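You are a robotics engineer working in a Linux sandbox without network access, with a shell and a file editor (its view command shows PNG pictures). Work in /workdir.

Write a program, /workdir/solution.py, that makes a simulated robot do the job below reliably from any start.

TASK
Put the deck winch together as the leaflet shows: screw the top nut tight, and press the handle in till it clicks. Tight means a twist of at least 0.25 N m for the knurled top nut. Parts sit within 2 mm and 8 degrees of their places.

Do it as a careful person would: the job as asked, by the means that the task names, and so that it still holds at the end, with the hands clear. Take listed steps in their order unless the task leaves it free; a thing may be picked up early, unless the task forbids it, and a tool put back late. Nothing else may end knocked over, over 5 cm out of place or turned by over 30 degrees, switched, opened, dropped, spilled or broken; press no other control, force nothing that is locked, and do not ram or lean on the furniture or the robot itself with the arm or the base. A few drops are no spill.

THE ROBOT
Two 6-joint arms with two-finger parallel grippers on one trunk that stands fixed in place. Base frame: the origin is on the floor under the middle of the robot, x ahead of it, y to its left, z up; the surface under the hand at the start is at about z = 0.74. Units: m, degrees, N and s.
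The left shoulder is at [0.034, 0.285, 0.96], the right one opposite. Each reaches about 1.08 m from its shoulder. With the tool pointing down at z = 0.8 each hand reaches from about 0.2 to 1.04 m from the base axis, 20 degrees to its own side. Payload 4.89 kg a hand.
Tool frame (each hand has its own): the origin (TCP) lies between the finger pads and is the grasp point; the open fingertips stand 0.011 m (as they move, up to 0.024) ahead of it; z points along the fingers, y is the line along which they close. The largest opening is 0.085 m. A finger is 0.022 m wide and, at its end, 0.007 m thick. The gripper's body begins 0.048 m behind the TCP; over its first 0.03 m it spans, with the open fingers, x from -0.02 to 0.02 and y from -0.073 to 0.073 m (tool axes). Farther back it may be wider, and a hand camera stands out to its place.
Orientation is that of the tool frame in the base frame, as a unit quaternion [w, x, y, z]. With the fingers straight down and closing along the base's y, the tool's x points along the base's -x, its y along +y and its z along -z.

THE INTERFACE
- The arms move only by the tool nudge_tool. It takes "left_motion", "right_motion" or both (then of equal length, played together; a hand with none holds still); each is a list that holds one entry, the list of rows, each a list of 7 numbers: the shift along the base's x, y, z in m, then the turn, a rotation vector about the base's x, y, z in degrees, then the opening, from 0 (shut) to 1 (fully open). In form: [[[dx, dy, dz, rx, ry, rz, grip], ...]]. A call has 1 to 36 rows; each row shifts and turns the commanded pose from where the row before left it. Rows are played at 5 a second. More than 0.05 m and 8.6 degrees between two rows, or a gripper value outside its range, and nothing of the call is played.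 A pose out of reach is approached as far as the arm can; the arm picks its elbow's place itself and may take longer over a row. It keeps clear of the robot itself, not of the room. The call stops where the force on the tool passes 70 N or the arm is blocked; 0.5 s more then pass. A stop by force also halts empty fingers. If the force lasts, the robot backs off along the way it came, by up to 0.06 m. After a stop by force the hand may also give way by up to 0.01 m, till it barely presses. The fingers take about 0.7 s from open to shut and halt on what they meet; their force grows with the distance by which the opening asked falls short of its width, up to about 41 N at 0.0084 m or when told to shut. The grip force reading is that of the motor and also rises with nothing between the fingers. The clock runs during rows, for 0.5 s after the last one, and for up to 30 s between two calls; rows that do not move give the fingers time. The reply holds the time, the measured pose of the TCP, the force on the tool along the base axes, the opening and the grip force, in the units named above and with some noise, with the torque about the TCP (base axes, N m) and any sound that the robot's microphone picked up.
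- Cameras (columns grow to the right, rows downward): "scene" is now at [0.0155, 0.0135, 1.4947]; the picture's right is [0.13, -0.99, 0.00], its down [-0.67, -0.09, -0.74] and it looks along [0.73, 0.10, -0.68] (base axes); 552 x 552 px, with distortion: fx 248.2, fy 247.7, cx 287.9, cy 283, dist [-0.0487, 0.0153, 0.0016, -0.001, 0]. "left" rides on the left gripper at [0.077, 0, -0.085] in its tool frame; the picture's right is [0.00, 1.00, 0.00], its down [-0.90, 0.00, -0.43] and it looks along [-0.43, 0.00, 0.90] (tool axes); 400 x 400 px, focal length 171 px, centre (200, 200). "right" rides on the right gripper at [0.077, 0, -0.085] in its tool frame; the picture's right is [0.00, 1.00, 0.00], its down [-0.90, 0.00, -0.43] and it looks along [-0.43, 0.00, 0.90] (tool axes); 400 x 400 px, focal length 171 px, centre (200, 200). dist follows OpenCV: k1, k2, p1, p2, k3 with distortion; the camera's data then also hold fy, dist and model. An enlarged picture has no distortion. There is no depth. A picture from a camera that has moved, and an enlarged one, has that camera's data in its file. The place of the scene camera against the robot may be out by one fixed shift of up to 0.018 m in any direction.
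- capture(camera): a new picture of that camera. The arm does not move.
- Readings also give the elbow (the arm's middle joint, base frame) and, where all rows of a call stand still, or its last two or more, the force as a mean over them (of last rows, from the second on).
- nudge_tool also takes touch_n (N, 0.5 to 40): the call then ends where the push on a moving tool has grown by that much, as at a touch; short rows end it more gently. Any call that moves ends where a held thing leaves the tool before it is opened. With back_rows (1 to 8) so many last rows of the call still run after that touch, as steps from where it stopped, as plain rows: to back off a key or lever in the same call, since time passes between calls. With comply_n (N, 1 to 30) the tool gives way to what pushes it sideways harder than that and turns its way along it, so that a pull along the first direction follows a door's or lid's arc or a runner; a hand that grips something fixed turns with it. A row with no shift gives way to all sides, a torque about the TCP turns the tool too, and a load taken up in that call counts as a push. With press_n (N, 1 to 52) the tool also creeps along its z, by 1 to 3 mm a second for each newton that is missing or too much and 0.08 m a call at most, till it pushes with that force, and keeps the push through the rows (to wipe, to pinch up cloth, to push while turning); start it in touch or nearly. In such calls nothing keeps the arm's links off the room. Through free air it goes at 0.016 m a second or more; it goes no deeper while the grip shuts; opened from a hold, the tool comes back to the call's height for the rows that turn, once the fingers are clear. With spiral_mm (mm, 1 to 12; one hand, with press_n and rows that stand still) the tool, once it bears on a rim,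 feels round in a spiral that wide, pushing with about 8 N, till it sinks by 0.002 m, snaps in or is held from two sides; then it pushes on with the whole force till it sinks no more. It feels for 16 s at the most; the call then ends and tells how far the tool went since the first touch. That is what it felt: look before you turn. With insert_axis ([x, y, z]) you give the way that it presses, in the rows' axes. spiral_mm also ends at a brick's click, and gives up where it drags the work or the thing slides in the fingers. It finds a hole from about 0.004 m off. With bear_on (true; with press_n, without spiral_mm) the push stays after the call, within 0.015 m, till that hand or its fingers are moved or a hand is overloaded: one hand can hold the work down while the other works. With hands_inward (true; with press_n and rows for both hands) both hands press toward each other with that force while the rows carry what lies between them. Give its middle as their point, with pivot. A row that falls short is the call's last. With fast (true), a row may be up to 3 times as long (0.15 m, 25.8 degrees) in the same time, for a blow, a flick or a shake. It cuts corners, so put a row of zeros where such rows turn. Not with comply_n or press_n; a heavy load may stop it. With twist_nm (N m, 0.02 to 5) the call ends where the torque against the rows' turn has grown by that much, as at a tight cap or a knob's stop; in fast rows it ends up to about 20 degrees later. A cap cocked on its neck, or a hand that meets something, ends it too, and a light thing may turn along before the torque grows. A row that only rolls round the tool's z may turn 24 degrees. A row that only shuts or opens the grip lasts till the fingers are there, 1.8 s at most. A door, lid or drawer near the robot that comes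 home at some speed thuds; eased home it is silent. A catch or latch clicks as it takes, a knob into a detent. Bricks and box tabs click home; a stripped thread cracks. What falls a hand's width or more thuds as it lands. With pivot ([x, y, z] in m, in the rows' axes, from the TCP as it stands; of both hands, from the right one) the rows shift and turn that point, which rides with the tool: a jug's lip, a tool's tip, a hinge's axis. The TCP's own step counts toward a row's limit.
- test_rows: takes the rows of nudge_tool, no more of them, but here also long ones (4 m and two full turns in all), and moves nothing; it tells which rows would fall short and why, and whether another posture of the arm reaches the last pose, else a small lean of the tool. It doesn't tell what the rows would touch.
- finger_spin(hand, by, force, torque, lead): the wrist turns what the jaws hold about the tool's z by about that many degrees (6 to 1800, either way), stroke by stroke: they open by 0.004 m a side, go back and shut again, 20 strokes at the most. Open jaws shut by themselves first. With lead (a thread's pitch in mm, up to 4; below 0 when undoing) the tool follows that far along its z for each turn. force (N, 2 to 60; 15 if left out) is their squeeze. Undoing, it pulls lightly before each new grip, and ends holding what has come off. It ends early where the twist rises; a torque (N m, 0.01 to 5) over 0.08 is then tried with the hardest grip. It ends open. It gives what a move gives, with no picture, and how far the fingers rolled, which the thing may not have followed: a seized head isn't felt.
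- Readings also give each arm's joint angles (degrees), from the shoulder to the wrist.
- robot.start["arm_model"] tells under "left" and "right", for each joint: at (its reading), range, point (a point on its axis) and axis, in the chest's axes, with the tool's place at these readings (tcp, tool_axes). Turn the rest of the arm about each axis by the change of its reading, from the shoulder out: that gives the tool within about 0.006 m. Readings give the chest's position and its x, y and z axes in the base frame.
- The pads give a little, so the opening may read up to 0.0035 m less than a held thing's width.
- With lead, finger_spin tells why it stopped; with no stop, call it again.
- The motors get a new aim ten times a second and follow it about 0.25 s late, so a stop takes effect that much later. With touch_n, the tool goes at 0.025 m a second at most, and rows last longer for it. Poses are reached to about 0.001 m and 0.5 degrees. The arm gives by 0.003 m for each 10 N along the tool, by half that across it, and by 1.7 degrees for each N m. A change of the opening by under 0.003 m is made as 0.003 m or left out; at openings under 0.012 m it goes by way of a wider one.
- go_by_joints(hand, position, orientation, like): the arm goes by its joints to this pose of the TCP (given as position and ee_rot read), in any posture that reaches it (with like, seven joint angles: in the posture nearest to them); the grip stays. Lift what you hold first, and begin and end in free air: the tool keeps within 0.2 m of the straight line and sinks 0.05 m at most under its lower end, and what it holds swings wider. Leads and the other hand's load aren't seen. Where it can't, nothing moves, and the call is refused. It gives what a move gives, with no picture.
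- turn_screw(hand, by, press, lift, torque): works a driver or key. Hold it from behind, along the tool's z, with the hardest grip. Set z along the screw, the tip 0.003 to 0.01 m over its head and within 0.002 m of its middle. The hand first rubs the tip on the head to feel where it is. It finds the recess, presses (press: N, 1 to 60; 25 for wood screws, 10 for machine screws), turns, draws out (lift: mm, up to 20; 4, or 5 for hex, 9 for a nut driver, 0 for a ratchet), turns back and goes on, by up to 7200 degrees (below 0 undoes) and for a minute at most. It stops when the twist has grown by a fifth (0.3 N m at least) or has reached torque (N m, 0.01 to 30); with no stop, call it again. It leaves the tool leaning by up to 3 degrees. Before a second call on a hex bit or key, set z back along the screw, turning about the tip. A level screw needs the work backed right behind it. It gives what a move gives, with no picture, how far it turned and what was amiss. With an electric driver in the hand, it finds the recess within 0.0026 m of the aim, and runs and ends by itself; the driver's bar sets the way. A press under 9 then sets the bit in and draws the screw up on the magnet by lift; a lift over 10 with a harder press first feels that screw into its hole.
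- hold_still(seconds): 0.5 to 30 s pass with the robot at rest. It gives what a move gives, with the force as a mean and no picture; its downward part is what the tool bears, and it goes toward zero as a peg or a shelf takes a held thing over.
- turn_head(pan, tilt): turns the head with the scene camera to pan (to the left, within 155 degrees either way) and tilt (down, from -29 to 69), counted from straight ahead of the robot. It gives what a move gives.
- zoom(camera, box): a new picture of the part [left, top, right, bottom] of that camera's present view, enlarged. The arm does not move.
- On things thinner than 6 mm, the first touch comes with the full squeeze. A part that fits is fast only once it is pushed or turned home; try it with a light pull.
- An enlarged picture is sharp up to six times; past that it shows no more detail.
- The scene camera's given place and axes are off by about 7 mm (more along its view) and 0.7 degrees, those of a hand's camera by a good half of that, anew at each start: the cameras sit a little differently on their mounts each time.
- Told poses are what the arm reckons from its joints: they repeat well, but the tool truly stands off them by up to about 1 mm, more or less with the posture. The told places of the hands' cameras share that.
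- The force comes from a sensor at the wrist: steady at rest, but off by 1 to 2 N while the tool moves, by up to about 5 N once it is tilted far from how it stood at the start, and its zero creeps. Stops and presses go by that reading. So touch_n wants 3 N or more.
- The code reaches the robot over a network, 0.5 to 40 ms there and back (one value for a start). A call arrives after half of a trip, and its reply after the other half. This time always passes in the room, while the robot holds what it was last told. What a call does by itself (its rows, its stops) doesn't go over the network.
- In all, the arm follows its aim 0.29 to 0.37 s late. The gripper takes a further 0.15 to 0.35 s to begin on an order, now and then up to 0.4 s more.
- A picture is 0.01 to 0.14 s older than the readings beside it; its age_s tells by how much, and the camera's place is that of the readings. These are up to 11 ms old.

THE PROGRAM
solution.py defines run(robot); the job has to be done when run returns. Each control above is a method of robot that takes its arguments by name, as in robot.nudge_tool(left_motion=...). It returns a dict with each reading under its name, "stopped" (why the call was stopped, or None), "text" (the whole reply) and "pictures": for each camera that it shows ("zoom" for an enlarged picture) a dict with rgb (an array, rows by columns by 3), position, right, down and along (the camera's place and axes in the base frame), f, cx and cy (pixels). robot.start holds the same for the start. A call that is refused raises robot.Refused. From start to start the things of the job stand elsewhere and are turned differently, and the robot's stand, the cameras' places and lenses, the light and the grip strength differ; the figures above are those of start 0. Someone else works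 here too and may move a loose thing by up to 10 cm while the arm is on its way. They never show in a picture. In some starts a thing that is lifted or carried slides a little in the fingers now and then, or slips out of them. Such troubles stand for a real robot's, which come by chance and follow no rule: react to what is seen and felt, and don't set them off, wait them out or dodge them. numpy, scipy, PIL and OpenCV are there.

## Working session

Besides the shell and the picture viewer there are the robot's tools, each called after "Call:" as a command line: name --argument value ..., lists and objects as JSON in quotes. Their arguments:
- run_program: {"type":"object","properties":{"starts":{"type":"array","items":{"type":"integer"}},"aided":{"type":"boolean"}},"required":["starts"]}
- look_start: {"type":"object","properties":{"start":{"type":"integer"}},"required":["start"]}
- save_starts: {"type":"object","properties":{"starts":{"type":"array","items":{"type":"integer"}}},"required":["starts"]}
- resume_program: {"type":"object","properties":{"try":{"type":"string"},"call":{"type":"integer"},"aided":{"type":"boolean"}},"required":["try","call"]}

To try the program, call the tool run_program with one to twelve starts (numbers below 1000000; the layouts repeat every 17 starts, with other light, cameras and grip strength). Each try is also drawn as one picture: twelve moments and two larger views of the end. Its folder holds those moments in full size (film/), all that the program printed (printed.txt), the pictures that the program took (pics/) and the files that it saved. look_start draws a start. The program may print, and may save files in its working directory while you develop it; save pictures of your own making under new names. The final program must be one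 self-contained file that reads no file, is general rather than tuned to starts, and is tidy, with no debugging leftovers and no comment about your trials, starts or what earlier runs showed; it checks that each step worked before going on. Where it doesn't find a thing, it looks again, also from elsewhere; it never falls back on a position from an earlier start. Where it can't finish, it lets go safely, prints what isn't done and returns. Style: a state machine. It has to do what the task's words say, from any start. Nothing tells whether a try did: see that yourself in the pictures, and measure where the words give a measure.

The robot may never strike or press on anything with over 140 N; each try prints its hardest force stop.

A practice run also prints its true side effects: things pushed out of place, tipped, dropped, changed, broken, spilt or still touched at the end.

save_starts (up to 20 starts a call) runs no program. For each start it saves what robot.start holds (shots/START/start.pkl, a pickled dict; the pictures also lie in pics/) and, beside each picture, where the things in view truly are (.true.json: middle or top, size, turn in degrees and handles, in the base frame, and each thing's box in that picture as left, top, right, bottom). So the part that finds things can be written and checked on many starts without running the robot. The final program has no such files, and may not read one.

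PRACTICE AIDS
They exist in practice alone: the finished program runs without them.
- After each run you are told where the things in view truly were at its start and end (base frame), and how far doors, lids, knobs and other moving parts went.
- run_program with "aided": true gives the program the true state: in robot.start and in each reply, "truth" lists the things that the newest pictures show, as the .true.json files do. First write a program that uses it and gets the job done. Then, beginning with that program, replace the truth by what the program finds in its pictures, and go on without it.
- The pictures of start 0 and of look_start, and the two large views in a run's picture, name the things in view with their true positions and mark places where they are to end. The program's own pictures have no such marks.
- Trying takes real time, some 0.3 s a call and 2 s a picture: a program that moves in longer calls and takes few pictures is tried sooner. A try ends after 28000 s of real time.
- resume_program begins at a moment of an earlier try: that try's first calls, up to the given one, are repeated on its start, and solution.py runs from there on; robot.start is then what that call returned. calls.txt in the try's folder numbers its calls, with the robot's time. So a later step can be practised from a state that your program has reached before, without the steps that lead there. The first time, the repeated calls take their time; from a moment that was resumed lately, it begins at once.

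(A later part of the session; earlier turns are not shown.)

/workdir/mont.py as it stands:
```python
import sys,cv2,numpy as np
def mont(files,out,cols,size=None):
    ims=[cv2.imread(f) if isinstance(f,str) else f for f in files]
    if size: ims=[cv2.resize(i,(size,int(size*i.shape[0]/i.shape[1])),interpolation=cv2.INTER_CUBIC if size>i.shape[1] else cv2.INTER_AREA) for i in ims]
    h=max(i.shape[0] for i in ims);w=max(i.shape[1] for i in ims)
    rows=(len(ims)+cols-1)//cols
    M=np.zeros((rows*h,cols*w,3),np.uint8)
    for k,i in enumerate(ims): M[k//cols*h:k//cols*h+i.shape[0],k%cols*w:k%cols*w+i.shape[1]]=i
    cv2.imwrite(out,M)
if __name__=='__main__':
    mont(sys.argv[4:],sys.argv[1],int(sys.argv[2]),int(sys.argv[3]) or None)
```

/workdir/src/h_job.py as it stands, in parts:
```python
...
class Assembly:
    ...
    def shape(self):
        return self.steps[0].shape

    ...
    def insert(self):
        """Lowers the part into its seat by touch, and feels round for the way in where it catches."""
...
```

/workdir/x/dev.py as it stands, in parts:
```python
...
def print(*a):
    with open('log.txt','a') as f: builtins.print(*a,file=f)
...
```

View /workdir/runs/042_start155/film.png

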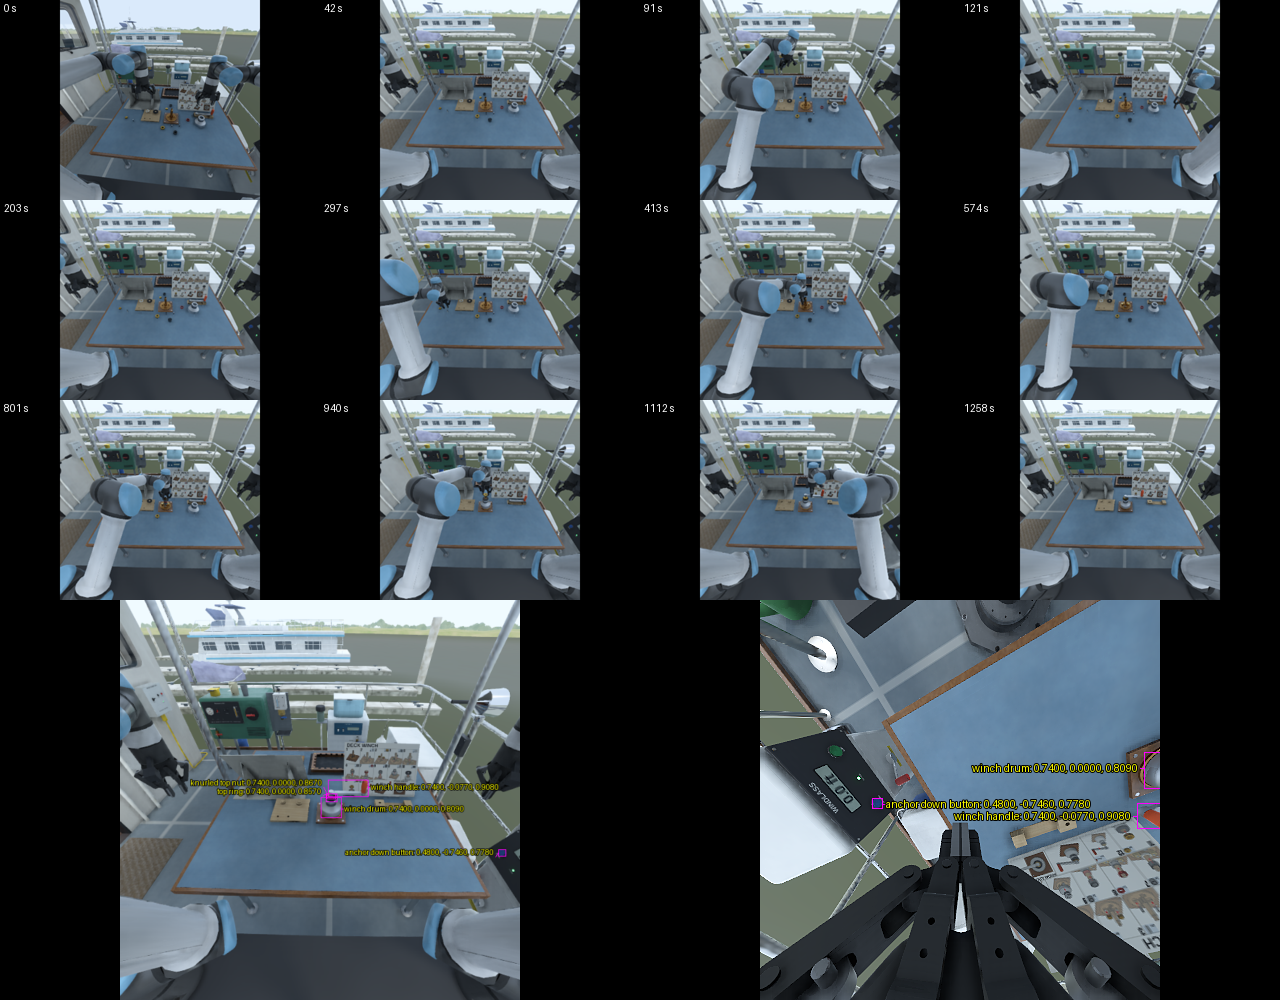

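```bash
cd /workdir && grep -n "does not go in" -B45 -A40 src/h_job.py | sed -n 1,220p
```

```text
209-        """Goes straight down till the part is at a height over its goal; tells whether it touched before."""
210-        drop = height - self.height()
211-        return drop < -MM / 2 and self.arm.glide(shift(drop * Z) @ self.arm.true(self.arm.aim), step, touch_n=4)
212-
213-    def let_go(self):
214-        """Opens the hand, notes the part where it was left, and draws the hand up."""
215-        arm, goal = self.arm, self.transfer.goal
216-        self.part, arm.load = goal.body.moved(shift(max(self.height(), 0) * Z)), None
217-        self.bench.loose.insert(0, self.part)
218-        arm.set_opening(self.transfer.put.opening)
219-        arm.rise(goal.entry + HOVER - self.height())
220-
221-    def set_down(self):
222-        """Lowers the part onto the bench, to be taken anew from there."""
223-        if not self.arm.glide(shift(6 * MM * Z) @ self.transfer.put.tool, 0.004, touch_n=4):
224-            self.lower(-6 * MM, MM)
225-        self.let_go()
226-        return self.try_again(self.locate)
227-
228-    def sink(self):
229-        """Goes on down till the part touches, slowly at the mouth of its seat and at the end."""
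230-        for height, step in (self.transfer.goal.entry - 3 * MM, MM), (6 * MM, 3 * MM), (-3 * MM, MM):
231-            if self.lower(height, step):
232-                break
233-
234-    def feel_round(self, attempt):
235-        """Seeks the way in. The handle, which a steady push would tip in the fingers, is lifted and moved a little."""
236-        if self.shape is HANDLE:
237-            aside = np.array(PROBES[attempt]) * MM
238-            self.arm.glide(shift(np.r_[aside, self.height() + 3 * MM]) @ self.transfer.put.tool)
239-        else:
240-            self.arm.play([STILL] * 4, press_n=9, spiral_mm=2 + attempt, insert_axis=DOWN)
241-
242-    def insert(self):
243-        """Lowers the part into its seat by touch, and feels round for the way in where it catches."""
244-        arm, entry = self.arm, self.transfer.goal.entry
245-        deep_enough = 8.5 * MM if self.shape in (NUT, HANDLE) else 4 * MM
246-        if not arm.glide(shift(min(entry + 3 * MM, self.height()) * Z) @ self.transfer.put.tool, 0.004, touch_n=4):
247-            self.sink()
248-        for attempt in range(len(PROBES) if self.shape is HANDLE else 3):
249-            if self.height() > deep_enough:
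250-                self.feel_round(attempt)
251-                self.sink()
252-        if self.height() > deep_enough:
253-            arm.rise(entry + HOVER - self.height())
254:            return self.setback(f'the {self.shape.name} does not go in', self.put_aside if self.gauged else self.gauge)
255-        if self.shape is NUT:
256-            return self.screw_nut
257-        self.let_go()
258-        return self.locate if self.shape is HANDLE else self.inspect
259-
260-    def sits(self):
261-        """Whether the hand's camera shows the part in its seat."""
262-        seat, others = self.seat.body, self.bench.bodies(self.part)
263-        view = self.arm.photograph(seat.middle, seat.shape.size + 0.03, colour_weight=0.4)
264-        turns = [Body(seat.shape, seat.frame @ turn(yaw * Z)) for yaw in ((0, 10, 20) if seat.shape is GEAR else [0])]
265-        seen = best_of(refine(guess, [view], freedom((0, 0, 20), (5, 5, 20)), others) for guess in turns)
266-        return seen.score > LIKELY and close_to(seen, seat, 1.8 * MM, 6)
267-
268-    def inspect(self):
269-        """Looks whether the part sits; in doubt it is measured from two sides, and put right if need be."""
270-        return self.next_step if self.sits() else self.try_again(self.locate)
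271-
272-    def screw_nut(self):
273-        """Spins the nut down till it is tight. One that is down and spins on freely is on the wrong way up."""
274-        arm = self.arm
275-        arm.play([STILL] * 4, press_n=5)
276-        arm.load = None
277-        for _ in range(3):
278-            if arm.order(self.robot.finger_spin, hand=arm.name, by=720, force=20, torque=NUT_TORQUE, lead=2)['stopped']:
279-                break
280-        self.fastened = 'torque asked' in (arm.reply['stopped'] or '')
281-        spins_freely = not arm.reply['stopped'] and self.height() < 3 * MM
282-        self.transfer.put.opening = arm.width
283-        self.let_go()
284-        if spins_freely:
285-            self.bench.loose[0] = self.part.turned_over()
286-        return self.inspect if self.fastened else self.setback('the nut did not come tight', self.locate)
287-
288-    def swing_handle(self):
289-        """Turns the handle, which stands loose in its socket, to point as the leaflet shows."""
290-        part = self.part
291-        arm, arc = plan_swing(self.bench, part, self.seat.body)
292-        arm.set_opening(0.046)
293-        self.bench.go(arm, shift(2 * HOVER * Z) @ arc[0])
294-        arm.glide(arc[0], 0.004, touch_n=6)
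```

Call:
run_program --starts '[161,162,163,164,165,166,167]'

```text
start 161: the program ran to its end; ended at 1098 s after 410 calls; force stops 0; side effects: none; picture: runs/043_start161/film.png
truly, at the start (base frame, m): gear axle middle [0.883, 0.084, 0.754], turned -136.0 degrees; winch gear middle [0.446, 0.303, 0.747], turned 56.0 degrees; roller bearing middle [0.558, 0.016, 0.751], turned 119.0 degrees; gear axle middle [0.58, 0.094, 0.754], turned 146.0 degrees; winch gear middle [0.478, 0.178, 0.747], turned -123.0 degrees; winch pawl middle [0.85, 0.131, 0.75], turned -150.0 degrees; roller bearing middle [0.595, -0.141, 0.751], turned -170.0 degrees; thrust washer middle [0.752, 0.312, 0.763], turned -92.0 degrees; bearing spacer middle [0.699, -0.082, 0.746], turned 120.0 degrees; winch drum middle [0.632, -0.292, 0.784], turned -111.0 degrees; top ring middle [0.745, 0.221, 0.765], turned -92.0 degrees; knurled top nut middle [0.821, 0.059, 0.746], turned 83.0 degrees; winch handle middle [0.765, -0.411, 0.798], turned -91.0 degrees; handle rest middle [0.752, -0.309, 0.754], turned -90.0 degrees; leaflet middle [0.938, -0.211, 0.873], turned -86.0 degrees; winch parts board middle [0.702, 0.262, 0.753], turned -92.0 degrees
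truly, at the end (base frame, m): winch gear middle [0.691, 0.018, 0.781], turned 81.0 degrees; roller bearing middle [0.69, 0.05, 0.806], turned 129.0 degrees; winch gear middle [0.691, 0.082, 0.781], turned 172.0 degrees; roller bearing middle [0.69, 0.05, 0.84], turned -148.0 degrees; thrust washer middle [0.69, 0.05, 0.792], turned -141.0 degrees; bearing spacer middle [0.69, 0.05, 0.823], turned 133.0 degrees; winch drum middle [0.69, 0.05, 0.809], turned -77.0 degrees; top ring middle [0.69, 0.05, 0.857], turned -97.0 degrees; knurled top nut middle [0.69, 0.05, 0.867], turned 136.0 degrees; winch handle middle [0.691, -0.027, 0.908], turned -90.0 degrees; anchor down button middle [0.43, -0.696, 0.778], slid to -0.0 (shut 0.0, open 0.003)
truly, parts that move: anchor down button slides from 0 (shut) to 3 (open) mm: -0 at the start, -0 to -0 on the way, -0 at the end
The gear axle is in place.
The gear axle is in place.
The gear is in place.
The gear is in place.
The pawl is in place.
The pawl is in place.
The thrust washer is in place.
The roller bearing is in place.
The bearing spacer is in place.
The roller bearing is in place.
The drum is in place.
The top ring is in place.
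The top nut is in place.
The handle is in place.
The winch is together, its nut is tight and its handle has clicked in.

start 162: the program ran to its end; ended at 1233 s after 438 calls; force stops 0; side effects: none; picture: runs/043_start162/film.png
truly, at the start (base frame, m): gear axle middle [0.529, 0.197, 0.754], turned -149.0 degrees; winch gear middle [0.72, 0.385, 0.747], turned 160.0 degrees; winch pawl middle [0.938, -0.038, 0.75], turned -110.0 degrees; roller bearing middle [1.004, -0.061, 0.751], turned 79.0 degrees; winch gear middle [0.804, 0.374, 0.747], turned 67.0 degrees; winch pawl middle [0.642, 0.054, 0.75], turned -148.0 degrees; roller bearing middle [0.686, -0.209, 0.751], turned -90.0 degrees; thrust washer middle [0.828, 0.262, 0.763], turned -89.0 degrees; bearing spacer middle [0.736, -0.152, 0.746], turned -173.0 degrees; winch drum middle [0.733, -0.459, 0.784], turned -97.0 degrees; top ring middle [0.827, 0.17, 0.765], turned -89.0 degrees; knurled top nut middle [0.65, 0.101, 0.746], turned -84.0 degrees; winch handle middle [0.857, -0.329, 0.797], turned -86.0 degrees; winch parts board middle [0.781, 0.208, 0.753], turned -89.0 degrees; leaflet middle [0.991, 0.31, 0.873], turned 90.0 degrees
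truly, at the end (base frame, m): gear axle middle [0.79, -0.082, 0.778], turned -121.0 degrees; winch gear middle [0.791, -0.018, 0.781], turned 51.0 degrees; winch pawl middle [0.757, -0.046, 0.774], turned 90.0 degrees; roller bearing middle [0.79, -0.05, 0.84], turned 79.0 degrees; winch gear middle [0.79, -0.082, 0.781], turned 145.0 degrees; winch pawl middle [0.823, -0.054, 0.774], turned -90.0 degrees; thrust washer middle [0.79, -0.05, 0.792], turned -129.0 degrees; bearing spacer middle [0.79, -0.05, 0.823], turned -130.0 degrees; winch drum middle [0.79, -0.05, 0.809], turned -72.0 degrees; top ring middle [0.79, -0.05, 0.857], turned -114.0 degrees; knurled top nut middle [0.79, -0.05, 0.867], turned -66.0 degrees; winch handle middle [0.79, -0.127, 0.908], turned -90.0 degrees
truly, parts that move: anchor down button slides from 0 (shut) to 3 (open) mm: -0 at the start, -0 to -0 on the way, -0 at the end
The gear axle is in place.
The gear axle is in place.
Setback: the gear has moved.
Setback: the gear is not where it was seen.
The gear is in place.
The gear is in place.
The pawl is in place.
The pawl is in place.
The thrust washer is in place.
The roller bearing is in place.
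The bearing spacer is in place.
The roller bearing is in place.
The drum is in place.
The top ring is in place.
The top nut is in place.
The handle is in place.
The winch is together, its nut is tight and its handle has clicked in.

start 163: the program ran to its end; ended at 1404 s after 484 calls; force stops 0; side effects: none; picture: runs/043_start163/film.png
truly, at the start (base frame, m): gear axle middle [0.679, 0.006, 0.754], turned -124.0 degrees; winch gear middle [0.556, 0.154, 0.747], turned -17.0 degrees; winch pawl middle [0.972, 0.072, 0.75], turned 110.0 degrees; roller bearing middle [0.787, -0.173, 0.751], turned -152.0 degrees; winch gear middle [0.693, 0.409, 0.747], turned 114.0 degrees; roller bearing middle [0.933, -0.137, 0.751], turned 13.0 degrees; thrust washer middle [0.851, 0.241, 0.763], turned -98.0 degrees; bearing spacer middle [0.691, -0.109, 0.746], turned 104.0 degrees; winch drum middle [0.571, -0.309, 0.784], turned 92.0 degrees; top ring middle [0.835, 0.151, 0.765], turned -98.0 degrees; knurled top nut middle [0.721, -0.101, 0.76], turned -128.0 degrees; winch handle middle [0.62, -0.127, 0.755], turned 73.0 degrees
truly, at the end (base frame, m): winch gear middle [0.791, -0.082, 0.781], turned 22.0 degrees; roller bearing middle [0.79, -0.05, 0.84], turned -153.0 degrees; winch gear middle [0.79, -0.019, 0.781], turned 21.0 degrees; thrust washer middle [0.79, -0.05, 0.792], turned -142.0 degrees; bearing spacer middle [0.79, -0.05, 0.823], turned 129.0 degrees; winch drum middle [0.79, -0.051, 0.809], turned 116.0 degrees; top ring middle [0.79, -0.05, 0.857], turned -125.0 degrees; knurled top nut middle [0.79, -0.05, 0.867], turned -123.0 degrees; winch handle middle [0.79, -0.127, 0.908], turned -90.0 degrees
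truly, parts that move: anchor down button slides from 0 (shut) to 3 (open) mm: -0 at the start, -0 to -0 on the way, -0 at the end
The gear axle is in place.
The gear axle is in place.
The gear is in place.
The gear is in place.
The pawl is in place.
The pawl is in place.
The thrust washer is in place.
The roller bearing is in place.
The bearing spacer is in place.
The roller bearing is in place.
The drum is in place.
The top ring is in place.
The top nut is in place.
The handle is in place.
The winch is together, its nut is tight and its handle has clicked in.

start 164: the program ran to its end; ended at 1292 s after 439 calls; force stops 0; side effects: none; picture: runs/043_start164/film.png
truly, at the start (base frame, m): gear axle middle [0.747, 0.296, 0.754], turned -11.0 degrees; winch gear middle [0.638, 0.029, 0.747], turned -119.0 degrees; roller bearing middle [0.992, -0.056, 0.751], turned -144.0 degrees; winch gear middle [0.798, 0.337, 0.747], turned 178.0 degrees; winch pawl middle [0.627, -0.285, 0.75], turned 111.0 degrees; roller bearing middle [0.875, -0.172, 0.751], turned -9.0 degrees; thrust washer middle [0.842, 0.221, 0.763], turned -91.0 degrees; bearing spacer middle [0.958, 0.026, 0.746], turned -180.0 degrees; winch drum middle [0.761, -0.459, 0.784], turned 175.0 degrees; top ring middle [0.838, 0.129, 0.765], turned -91.0 degrees; knurled top nut middle [0.55, 0.167, 0.746], turned 176.0 degrees; winch handle middle [0.726, -0.155, 0.755], turned 141.0 degrees; winch parts board middle [0.793, 0.17, 0.753], turned -91.0 degrees
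truly, at the end (base frame, m): winch gear middle [0.79, -0.081, 0.781], turned -69.0 degrees; winch gear middle [0.79, -0.018, 0.781], turned 81.0 degrees; roller bearing middle [0.79, -0.05, 0.806], turned -2.0 degrees; thrust washer middle [0.79, -0.05, 0.792], turned -136.0 degrees; bearing spacer middle [0.79, -0.05, 0.823], turned -177.0 degrees; winch drum middle [0.79, -0.05, 0.809], turned -159.0 degrees; top ring middle [0.79, -0.051, 0.857], turned -106.0 degrees; knurled top nut middle [0.79, -0.05, 0.867], turned -162.0 degrees; winch handle middle [0.791, -0.127, 0.908], turned -90.0 degrees
truly, parts that move: anchor down button slides from 0 (shut) to 3 (open) mm: -0 at the start, -0 to -0 on the way, -0 at the end
The gear axle is in place.
The gear axle is in place.
Setback: the gear has moved.
Setback: the gear is not where it was seen.
The gear is in place.
The gear is in place.
The pawl is in place.
The pawl is in place.
The thrust washer is in place.
The roller bearing is in place.
The bearing spacer is in place.
The roller bearing is in place.
The drum is in place.
The top ring is in place.
The top nut is in place.
The handle is in place.
The winch is together, its nut is tight and its handle has clicked in.

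start 165: the program ran to its end; ended at 1419 s after 498 calls; force stops 0; side effects: none; picture: runs/043_start165/film.png
truly, at the start (base frame, m): gear axle middle [0.528, 0.162, 0.754], turned -73.0 degrees; winch gear middle [0.511, 0.09, 0.747], turned 6.0 degrees; winch pawl middle [0.678, -0.137, 0.75], turned -60.0 degrees; roller bearing middle [0.574, -0.163, 0.751], turned 108.0 degrees; gear axle middle [0.525, -0.096, 0.754], turned 34.0 degrees; winch gear middle [0.501, 0.207, 0.747], turned -40.0 degrees; winch pawl middle [0.5, 0.04, 0.75], turned 136.0 degrees; roller bearing middle [0.497, -0.007, 0.751], turned -81.0 degrees; thrust washer middle [0.708, 0.267, 0.763], turned -90.0 degrees; bearing spacer middle [0.841, -0.017, 0.746], turned 70.0 degrees; winch drum middle [0.536, -0.385, 0.784], turned 38.0 degrees; top ring middle [0.705, 0.175, 0.765], turned -90.0 degrees; knurled top nut middle [0.776, -0.013, 0.746], turned -105.0 degrees; winch handle middle [0.699, -0.411, 0.755], turned -106.0 degrees; winch parts board middle [0.66, 0.215, 0.753], turned -90.0 degrees; handle rest middle [0.714, -0.295, 0.754], turned -103.0 degrees
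truly, at the end (base frame, m): winch gear middle [0.64, 0.031, 0.781], turned -39.0 degrees; roller bearing middle [0.64, 0.0, 0.806], turned 128.0 degrees; gear axle middle [0.64, -0.032, 0.778], turned 90.0 degrees; winch gear middle [0.64, -0.032, 0.781], turned -1.0 degrees; winch pawl middle [0.673, -0.004, 0.774], turned -90.0 degrees; roller bearing middle [0.64, 0.0, 0.84], turned -80.0 degrees; thrust washer middle [0.64, 0.0, 0.792], turned -133.0 degrees; bearing spacer middle [0.64, 0.0, 0.823], turned 86.0 degrees; winch drum middle [0.64, 0.0, 0.809], turned 85.0 degrees; top ring middle [0.64, -0.001, 0.857], turned -118.0 degrees; knurled top nut middle [0.64, 0.0, 0.867], turned -63.0 degrees; winch handle middle [0.64, -0.077, 0.908], turned -90.0 degrees
truly, parts that move: anchor down button slides from 0 (shut) to 3 (open) mm: -0 at the start, -0 to -0 on the way, -0 at the end
The gear axle is in place.
The gear axle is in place.
The gear is in place.
The gear is in place.
The pawl is in place.
The pawl is in place.
The thrust washer is in place.
Setback: the roller bearing slipped out of the hand.
The roller bearing is in place.
The bearing spacer is in place.
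The roller bearing is in place.
The drum is in place.
The top ring is in place.
The top nut is in place.
Setback: the handle does not go in.
The handle is in place.
The winch is together, its nut is tight and its handle has clicked in.

start 166: the program ran to its end; ended at 1277 s after 444 calls; force stops 0; side effects: none; picture: runs/043_start166/film.png
truly, at the start (base frame, m): gear axle middle [0.447, 0.09, 0.754], turned -62.0 degrees; winch gear middle [0.454, 0.034, 0.747], turned -76.0 degrees; roller bearing middle [0.663, -0.4, 0.751], turned 4.0 degrees; winch gear middle [0.755, 0.363, 0.747], turned 86.0 degrees; winch pawl middle [0.813, -0.135, 0.75], turned -87.0 degrees; roller bearing middle [0.764, -0.198, 0.751], turned 89.0 degrees; thrust washer middle [0.758, 0.217, 0.763], turned -90.0 degrees; bearing spacer middle [0.898, -0.017, 0.746], turned -110.0 degrees; winch drum middle [0.56, -0.207, 0.784], turned -88.0 degrees; top ring middle [0.755, 0.125, 0.765], turned -90.0 degrees; knurled top nut middle [0.617, 0.342, 0.746], turned -96.0 degrees; winch handle middle [0.61, -0.028, 0.755], turned 97.0 degrees; winch parts board middle [0.71, 0.165, 0.753], turned -90.0 degrees; handle rest middle [0.775, -0.36, 0.754], turned -90.0 degrees; leaflet middle [0.891, 0.31, 0.873], turned 90.0 degrees
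truly, at the end (base frame, m): gear axle middle [0.69, -0.018, 0.778], turned -111.0 degrees; winch gear middle [0.69, -0.018, 0.781], turned -129.0 degrees; winch gear middle [0.69, -0.082, 0.781], turned 147.0 degrees; winch pawl middle [0.657, -0.046, 0.774], turned 90.0 degrees; roller bearing middle [0.69, -0.05, 0.84], turned 121.0 degrees; thrust washer middle [0.69, -0.05, 0.792], turned -132.0 degrees; bearing spacer middle [0.69, -0.05, 0.823], turned -114.0 degrees; winch drum middle [0.691, -0.05, 0.809], turned -83.0 degrees; top ring middle [0.691, -0.05, 0.857], turned -109.0 degrees; knurled top nut middle [0.69, -0.05, 0.867], turned -95.0 degrees; winch handle middle [0.69, -0.127, 0.908], turned -90.0 degrees
truly, parts that move: anchor down button slides from 0 (shut) to 3 (open) mm: -0 at the start, -0 to -0 on the way, -0 at the end
The gear axle is in place.
The gear axle is in place.
The gear is in place.
The gear is in place.
The pawl is in place.
The pawl is in place.
Setback: the thrust washer slipped out of the hand.
The thrust washer is in place.
The roller bearing is in place.
The bearing spacer is in place.
Setback: the roller bearing slipped out of the hand.
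The roller bearing is in place.
The drum is in place.
The top ring is in place.
The top nut is in place.
The handle is in place.
The winch is together, its nut is tight and its handle has clicked in.

start 167: the program ran to its end; ended at 1137 s after 398 calls; force stops 0; side effects: none; picture: runs/043_start167/film.png
truly, at the start (base frame, m): gear axle middle [0.782, 0.248, 0.754], turned -166.0 degrees; winch gear middle [0.681, 0.315, 0.747], turned 140.0 degrees; winch pawl middle [0.621, 0.134, 0.75], turned -131.0 degrees; roller bearing middle [0.551, -0.274, 0.751], turned -85.0 degrees; gear axle middle [0.598, -0.158, 0.754], turned -147.0 degrees; winch gear middle [0.545, 0.133, 0.747], turned 127.0 degrees; winch pawl middle [0.612, 0.038, 0.75], turned 34.0 degrees; roller bearing middle [0.572, -0.095, 0.751], turned 84.0 degrees; thrust washer middle [0.808, 0.167, 0.763], turned -90.0 degrees; bearing spacer middle [0.672, -0.292, 0.746], turned 110.0 degrees; winch drum middle [0.692, -0.422, 0.784], turned 80.0 degrees; top ring middle [0.805, 0.075, 0.765], turned -90.0 degrees; knurled top nut middle [0.717, 0.165, 0.758], turned 137.0 degrees; winch handle middle [0.82, -0.399, 0.797], turned -95.0 degrees; handle rest middle [0.82, -0.397, 0.754], turned -95.0 degrees; winch parts board middle [0.76, 0.115, 0.753], turned -90.0 degrees
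truly, at the end (base frame, m): winch gear middle [0.74, -0.132, 0.781], turned -159.0 degrees; roller bearing middle [0.74, -0.1, 0.806], turned -69.0 degrees; gear axle middle [0.74, -0.068, 0.778], turned 169.0 degrees; winch gear middle [0.74, -0.068, 0.781], turned 81.0 degrees; roller bearing middle [0.74, -0.1, 0.84], turned 78.0 degrees; thrust washer middle [0.74, -0.1, 0.792], turned -126.0 degrees; bearing spacer middle [0.74, -0.1, 0.823], turned 124.0 degrees; winch drum middle [0.74, -0.099, 0.809], turned 109.0 degrees; top ring middle [0.74, -0.099, 0.857], turned -98.0 degrees; knurled top nut middle [0.74, -0.1, 0.867], turned 161.0 degrees; winch handle middle [0.74, -0.177, 0.908], turned -90.0 degrees
truly, parts that move: anchor down button slides from 0 (shut) to 3 (open) mm: -0 at the start, -0 to -0 on the way, -0 at the end
The gear axle is in place.
The gear axle is in place.
The gear is in place.
The gear is in place.
The pawl is in place.
The pawl is in place.
The thrust washer is in place.
The roller bearing is in place.
The bearing spacer is in place.
The roller bearing is in place.
The drum is in place.
The top ring is in place.
The top nut is in place.
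The handle is in place.
The winch is together, its nut is tight and its handle has clicked in.
```

```bash
cd /workdir && python x/ok.py 043; cat x/ok.py; cmp solution.py keep/v042.py && cmp solution.py runs/043_start167/solution.py && echo same; cat runs/04[23]_start*/printed.txt | grep Setback | sort | uniq -c; for d in runs/04[23]_start*; do echo $d $(grep -c "slipped out" $d/printed.txt); done
```

```text
start161 OK 0 
start162 OK 2 gear has moved; gear is not where it was seen
start163 OK 0 
start164 OK 2 gear has moved; gear is not where it was seen
start165 OK 2 roller bearing slipped; handle does not go in
start166 OK 2 thrust washer slipped; roller bearing slipped
start167 OK 0 
# summary of a run's logs: python x/ok.py 025
import sys,glob,re
for d in sorted(glob.glob(f'runs/{sys.argv[1]}_*')):
    try: t=open(d+'/log.txt').read()
    except OSError: t=open(d+'/printed.txt').read()
    S=re.findall(r'Setback: (?:the )?(.*)\.',t)
    print(d[9:],'OK' if 'winch is together' in t else 'FAIL',len(S),'; '.join(s.replace(' out of the hand','').replace('does not show in its seat','unseen')[:50] for s in S[:8]))
same
      2 Setback: the gear axle slipped out of the hand.
      3 Setback: the gear has moved.
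      3 Setback: the gear is not where it was seen.
      2 Setback: the gear slipped out of the hand.
      2 Setback: the handle does not go in.
      1 Setback: the left arm was stopped on its way: the arm fell short.
      1 Setback: the pawl has slid too far in the fingers.
      1 Setback: the pawl slipped out of the hand.
      2 Setback: the roller bearing slipped out of the hand.
      1 Setback: the thrust washer slipped out of the hand.
      1 Setback: the top nut has moved.
      1 Setback: the top nut is not where it was seen.
runs/042_start155 0
runs/042_start156 1
runs/042_start158 0
runs/042_start159 1
runs/042_start160 3
runs/042_start169 0
runs/042_start171 0
runs/043_start161 0
runs/043_start162 0
runs/043_start163 0
runs/043_start164 0
runs/043_start165 1
runs/043_start166 2
runs/043_start167 0
```

View /workdir/runs/043_start165/film.png

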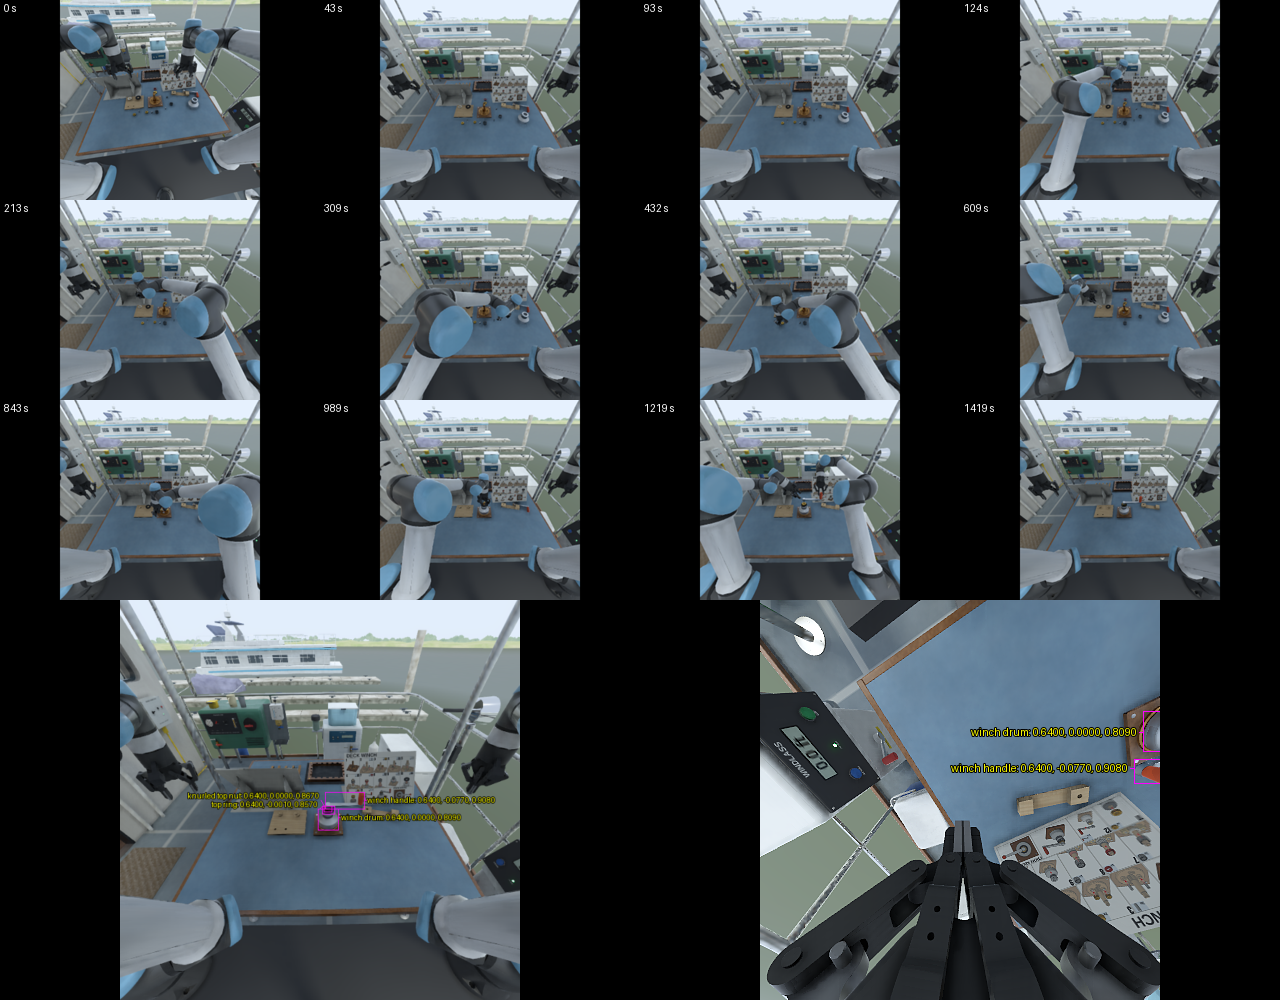

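```bash
cd /workdir && cat x/cs.py; ls runs/043_start164/pics | head -12; ls runs/043_start164/pics | wc -l; cat runs/043_start164/pics/$(ls runs/043_start164/pics | grep json | sed -n 60p)
```

```text
# contact sheet of a final-build run's pictures: cs.py run first last (indices from the end if negative)
import cv2,sys,glob
sys.path.insert(0,'x')
from mont import mont
F=sorted(glob.glob(f'runs/{sys.argv[1]}/pics/*_zoom.png')); print(len(F)); ims=[]
for i in range(len(F))[int(sys.argv[2]):int(sys.argv[3]) or None]:
    im=cv2.resize(cv2.imread(F[i]),(220,220),interpolation=cv2.INTER_AREA); cv2.putText(im,f'{i} {F[i][-12:-9]}',(3,14),0,.5,(0,255,255),1); ims.append(im)
mont(ims,sys.argv[4] if len(sys.argv)>4 else 'v/a.png',7)
000_left.json
000_left.png
000_right.json
000_right.png
000_scene.json
000_scene.png
005_scene.json
005_scene.png
006_zoom.json
006_zoom.png
009_zoom.json
009_zoom.png
266
{"position": [0.7966, 0.338, 0.9268], "right": [0.8659, 0.5003, 0.0048], "down": [0.4971, -0.8615, 0.1038], "along": [0.0561, -0.0875, -0.9946], "f": 841.2, "cx": 221.3, "cy": 285.6, "age_s": 0.037}
```

```bash
cd /workdir && cat > x/seats.py <<'EOF'
# the last hand-camera picture aimed at each pawl seat, and the one aimed at the washer's seat, for every final run
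import cv2,sys,glob,json,numpy as np
sys.path.insert(0,'x')
from mont import mont
B={155:(.74,0),156:(.74,.05),158:(.84,.05),159:(.84,.05),160:(.74,-.1),169:(.69,-.15),171:(.79,-.1),161:(.69,.05),162:(.79,-.05),163:(.79,-.05),164:(.79,-.05),165:(.64,0),166:(.69,-.05),167:(.74,-.1)}
ims=[]
for s in map(int,sys.argv[2:]):
    d=glob.glob(f'runs/04[23]_start{s}')[0]; F=sorted(glob.glob(d+'/pics/*_zoom.json'))
    for name,off in (('pawl+',(.033,-.004,.774)),('pawl-',(-.033,.004,.774)),('washer',(0,0,.792))):
        P=np.array([B[s][0]+off[0],B[s][1]+off[1],off[2]]); hit=[]
        for f in F:
            j=json.load(open(f)); v=P-np.array(j['position']); z=v@j['along']
            if z<=0 or z>.3: continue
            im=cv2.imread(f[:-4]+'png'); h,w=im.shape[:2]
            u=np.array([j['cx']+j['f']*(v@j['right'])/z-w/2,j['cy']+j['f']*(v@j['down'])/z-h/2])*z/j['f']
            if np.linalg.norm(u)<.004: hit.append(f)
        if not hit: print(s,name,'none'); ims.append(np.zeros((300,300,3),np.uint8)); continue
        f=hit[-1] if name!='washer' else hit[0]
        im=cv2.resize(cv2.imread(f[:-4]+'png'),(300,300),interpolation=cv2.INTER_AREA)
        cv2.putText(im,f'{s} {name} {f[-13:-10]}',(3,14),0,.5,(0,255,255),1); ims.append(im); print(s,name,[h[-13:-10] for h in hit])
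mont(ims,sys.argv[1],6)
EOF
python x/seats.py v/seats1.png 155 156 158 159 160 169 171 161; python x/seats.py v/seats2.png 162 163 164 165 166 167
```

```text
155 pawl+ ['227', '341']
155 pawl- none
155 washer ['197']
156 pawl+ ['238']
156 pawl- ['258']
156 washer ['026', '303', '366']
158 pawl+ none
158 pawl- ['251']
158 washer ['176']
159 pawl+ ['389']
159 pawl- none
159 washer none
160 pawl+ ['360']
160 pawl- ['380']
160 washer ['026', '401', '422', '493']
169 pawl+ ['244', '247', '250']
169 pawl- ['269']
169 washer ['026', '291']
171 pawl+ ['231']
171 pawl- ['250']
171 washer ['027', '273']
161 pawl+ ['246', '350']
161 pawl- ['267']
161 washer ['288']
162 pawl+ none
162 pawl- none
162 washer ['033', '195', '216']
163 pawl+ ['255']
163 pawl- ['295']
163 washer ['009', '026', '317']
164 pawl+ none
164 pawl- none
164 washer ['026', '156']
165 pawl+ ['234']
165 pawl- ['256', '258', '260']
165 washer ['026', '033', '282']
166 pawl+ ['231', '366']
166 pawl- ['254', '256', '258']
166 washer ['026', '289', '389']
167 pawl+ none
167 pawl- none
167 washer ['016', '267']
```

```bash
cd /workdir && cat > x/seats.py <<'EOF'
# hand-camera pictures that look at the winch from near, cropped round it: seats.py out start...
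import cv2,sys,glob,json,numpy as np
sys.path.insert(0,'x')
from mont import mont
B={155:(.74,0),156:(.74,.05),158:(.84,.05),159:(.84,.05),160:(.74,-.1),169:(.69,-.15),171:(.79,-.1),161:(.69,.05),162:(.79,-.05),163:(.79,-.05),164:(.79,-.05),165:(.64,0),166:(.69,-.05),167:(.74,-.1)}
for s in map(int,sys.argv[2:]):
    d=glob.glob(f'runs/04[23]_start{s}')[0]; F=sorted(glob.glob(d+'/pics/*_zoom.json')); out=[]
    for f in F:
        j=json.load(open(f)); im=cv2.imread(f[:-4]+'png'); h,w=im.shape[:2]
        ray=np.array(j['along'])+np.array(j['right'])*(w/2-j['cx'])/j['f']+np.array(j['down'])*(h/2-j['cy'])/j['f']
        p=np.array(j['position']); t=(.78-p[2])/ray[2]; q=p+t*ray-np.r_[B[s],.78]
        if 0<t<.3 and np.linalg.norm(q)<.06: out.append(f'{f[-13:-10]}({q[0]*1e3:.0f},{q[1]*1e3:.0f})')
    print(s,' '.join(out))
EOF
python x/seats.py - 155 156 158 159 160 169 171 161 162 163 164 165 166 167
```

```text
155 009(8,-12) 011(-2,-2) 016(3,8) 019(4,15) 021(6,-2) 026(-1,-5) 028(-1,5) 033(3,-5) 036(2,-13) 038(3,0) 131(14,3) 139(4,30) 154(8,-5) 162(1,-32) 176(17,-6) 184(5,28) 197(2,12) 205(-5,-25) 220(2,-6) 227(33,-6) 241(-0,11) 247(-34,9) 269(12,-6) 293(20,-0) 314(22,3) 316(2,-5) 318(43,-26) 341(33,-2) 362(12,1) 384(47,-4) 408(4,-55) 422(1,-16) 480(-2,-14)
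156 009(14,-12) 011(-9,-10) 016(-3,-1) 019(-5,16) 021(1,5) 026(2,2) 028(-1,2) 033(3,-8) 036(5,-15) 038(7,-1) 131(3,8) 138(-4,33) 152(6,-11) 160(-0,-36) 174(6,-2) 181(-3,31) 210(10,-1) 217(-0,-34) 232(16,-3) 238(37,-4) 252(-17,1) 258(-39,2) 281(1,-6) 303(5,-5) 323(29,-12) 343(21,-9) 366(4,-5) 385(34,-13) 408(-14,-43)
158 009(-0,17) 011(-1,-14) 016(7,-3) 019(-2,7) 021(-3,-6) 026(-8,1) 028(-3,1) 033(-3,-5) 036(4,-13) 038(2,-5) 131(2,-3) 139(-4,25) 154(9,-10) 162(1,-37) 176(4,-12) 184(-4,23) 197(18,5) 205(6,-29) 219(6,1) 226(30,-1) 228(28,-1) 230(28,-8) 244(-21,1) 251(-40,2) 272(6,-16) 293(13,-11) 316(41,-19) 338(30,13) 380(45,-21) 404(-27,-51)
159 009(-10,20) 011(-0,-4) 016(8,6) 019(4,11) 021(5,-5) 026(-7,-5) 028(-8,1) 033(-8,-5) 036(1,-16) 038(2,-7) 130(10,3) 138(3,29) 152(5,1) 159(-1,-27) 173(13,-7) 180(3,28) 194(8,10) 201(-1,-25) 231(58,-1) 237(34,-2) 240(31,1) 257(-39,7) 300(-8,8) 306(-32,7) 327(14,-11) 348(10,3) 369(43,-9) 389(32,-6) 410(8,2) 431(47,-9) 454(-2,-56) 468(-1,-15)
160 009(-13,3) 011(-4,-6) 016(-2,5) 019(2,18) 021(6,3) 026(2,-1) 028(-7,6) 033(-6,0) 036(-1,-16) 038(3,-11) 139(-0,31) 141(-1,31) 143(-3,33) 236(2,12) 243(-3,36) 258(6,-2) 265(-0,-30) 280(7,-7) 294(-2,35) 325(9,7) 332(-0,-29) 347(10,-2) 360(39,-2) 374(-10,7) 380(-33,6) 401(9,-4) 422(5,1) 445(20,-9) 452(24,-33) 473(21,5) 493(5,-0) 514(40,-20) 537(-16,-47) 570(-1,-13)
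169 009(-9,2) 011(-6,-6) 016(-6,5) 019(-1,19) 021(5,6) 026(3,1) 028(-1,5) 031(-14,-2) 033(1,-5) 036(3,-13) 038(6,1) 135(9,8) 143(2,34) 158(10,-4) 166(3,-30) 180(12,-1) 188(2,32) 216(14,6) 224(3,-28) 238(43,-6) 244(34,-6) 247(36,-6) 250(34,4) 263(-11,7) 269(-35,6) 291(6,-4) 314(13,1) 334(22,3) 355(24,-10) 378(7,-2) 398(37,-18) 423(-13,-45)
171 009(10,1) 011(-3,3) 016(-10,6) 019(-0,19) 022(1,5) 027(4,-1) 029(-2,7) 034(3,-2) 037(0,-12) 039(2,1) 135(7,15) 143(-0,39) 159(8,-3) 167(0,-29) 182(9,7) 189(1,37) 204(9,6) 211(0,-28) 224(9,-5) 231(33,-5) 244(-10,4) 250(-33,5) 273(6,-3) 295(12,4) 317(33,-16) 338(30,9) 359(11,4) 380(41,-19) 417(30,-42)
161 009(11,-9) 011(-2,-4) 016(-1,5) 019(3,18) 021(8,4) 026(4,-2) 028(0,7) 033(4,-4) 036(3,-12) 038(5,3) 129(7,-16) 136(5,33) 151(11,-3) 159(3,-29) 174(16,-4) 182(5,31) 198(15,8) 205(4,-28) 240(-0,-1) 246(34,-2) 260(-2,7) 267(-35,6) 288(9,-4) 309(12,0) 330(21,-2) 350(30,-4) 392(43,-7) 416(7,-50) 430(2,-37)
162 009(-1,18) 011(-5,-1) 016(-1,9) 019(6,21) 021(10,5) 026(7,-2) 028(3,10) 033(1,4) 036(-1,-7) 038(-2,-5) 136(16,6) 144(7,33) 159(0,-11) 167(-4,-34) 195(-1,-7) 203(7,29) 216(4,7) 224(-2,-28) 238(19,-9) 245(39,-8) 275(-10,9) 281(-38,8) 304(14,-3) 328(14,0) 352(23,-3) 354(-3,4) 357(36,29) 382(55,21) 402(9,8) 423(44,-14) 446(-8,-50)
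163 009(3,3) 011(-3,-5) 016(2,4) 019(1,14) 021(4,-1) 026(-1,-3) 028(-3,4) 033(1,-6) 036(2,-15) 038(5,0) 139(11,4) 147(2,30) 162(12,6) 169(2,-30) 184(13,-7) 192(3,29) 206(13,7) 214(2,-29) 249(8,-2) 255(33,-3) 289(-1,7) 295(-34,6) 317(10,-8) 338(15,2) 380(20,3) 400(31,6) 420(12,0) 442(40,-20) 466(-14,-51)
164 009(1,6) 011(-8,-12) 016(-4,-1) 019(-5,14) 021(-2,3) 026(-0,4) 028(-1,3) 033(7,-5) 036(3,-12) 038(5,3) 134(1,5) 141(-5,32) 156(3,9) 165(3,-27) 194(-17,-1) 201(-5,33) 216(15,13) 223(4,-26) 239(7,-1) 245(30,-2) 258(5,1) 264(-31,2) 286(1,-9) 308(17,1) 332(25,-12) 396(32,-25) 419(46,-4)
165 009(14,4) 011(-5,-8) 014(-13,0) 016(-2,3) 019(-2,15) 021(1,3) 026(-1,2) 028(-0,9) 031(-12,-1) 033(1,-1) 036(-2,-10) 038(0,-3) 131(3,7) 138(-2,33) 153(5,-5) 161(-2,-30) 176(7,-3) 183(-2,32) 198(7,4) 214(-2,-28) 228(12,-6) 234(34,-6) 250(-14,3) 256(-36,3) 258(-33,4) 260(-36,2) 282(4,-6) 321(9,8) 344(18,13) 346(-0,6) 348(44,28) 370(22,-15) 391(9,9) 412(34,-22) 435(35,-36)
166 009(5,-4) 011(-3,-8) 016(-2,2) 019(-0,13) 021(2,0) 026(1,-1) 028(-4,8) 033(1,-3) 036(-2,-14) 038(2,-1) 140(7,7) 147(-1,31) 161(5,-9) 168(-1,-34) 182(8,-3) 189(-0,29) 203(8,0) 210(-0,-32) 224(5,-6) 231(36,-6) 247(-57,2) 254(-32,3) 256(-33,2) 258(-34,1) 289(-11,-8) 310(12,5) 331(26,9) 366(31,-7) 387(8,-7) 389(1,-2) 392(-0,-32) 411(35,-21) 434(-19,-48)
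167 009(0,3) 011(-3,-10) 016(-1,-0) 019(-3,13) 021(-1,3) 026(-2,4) 028(-0,10) 033(7,1) 036(-1,-9) 038(-0,6) 131(4,6) 140(-3,32) 153(12,-4) 161(4,-31) 175(5,-2) 182(-3,31) 196(15,4) 203(5,-29) 217(13,2) 223(35,1) 238(-5,9) 244(-30,8) 267(7,-11) 290(8,-8) 312(24,11) 334(25,-18) 355(13,8) 377(35,-25) 400(52,-8)
```

```bash
cd /workdir && python - <<'EOF'
import cv2,sys,glob,numpy as np
sys.path.insert(0,'x')
from mont import mont
P={155:(227,247,269),156:(238,258,281),158:(230,251,272),159:(240,306,327),160:(360,380,401),169:(250,269,291),171:(231,250,273),161:(246,267,288),162:(245,281,304),163:(255,295,317),164:(245,264,286),165:(234,260,282),166:(231,258,289),167:(223,244,267)}
for out,ss in (('v/seats1.png',list(P)[:8]),('v/seats2.png',list(P)[8:])):
    ims=[]
    for s in ss:
        d=glob.glob(f'runs/04[23]_start{s}')[0]
        for n in P[s]:
            im=cv2.resize(cv2.imread(f'{d}/pics/{n:03d}_zoom.png'),(300,300),interpolation=cv2.INTER_AREA)
            cv2.putText(im,f'{s} {n}',(3,14),0,.5,(0,255,255),1); ims.append(im)
    mont(ims,out,6)
EOF
```

```text
(no output)
```

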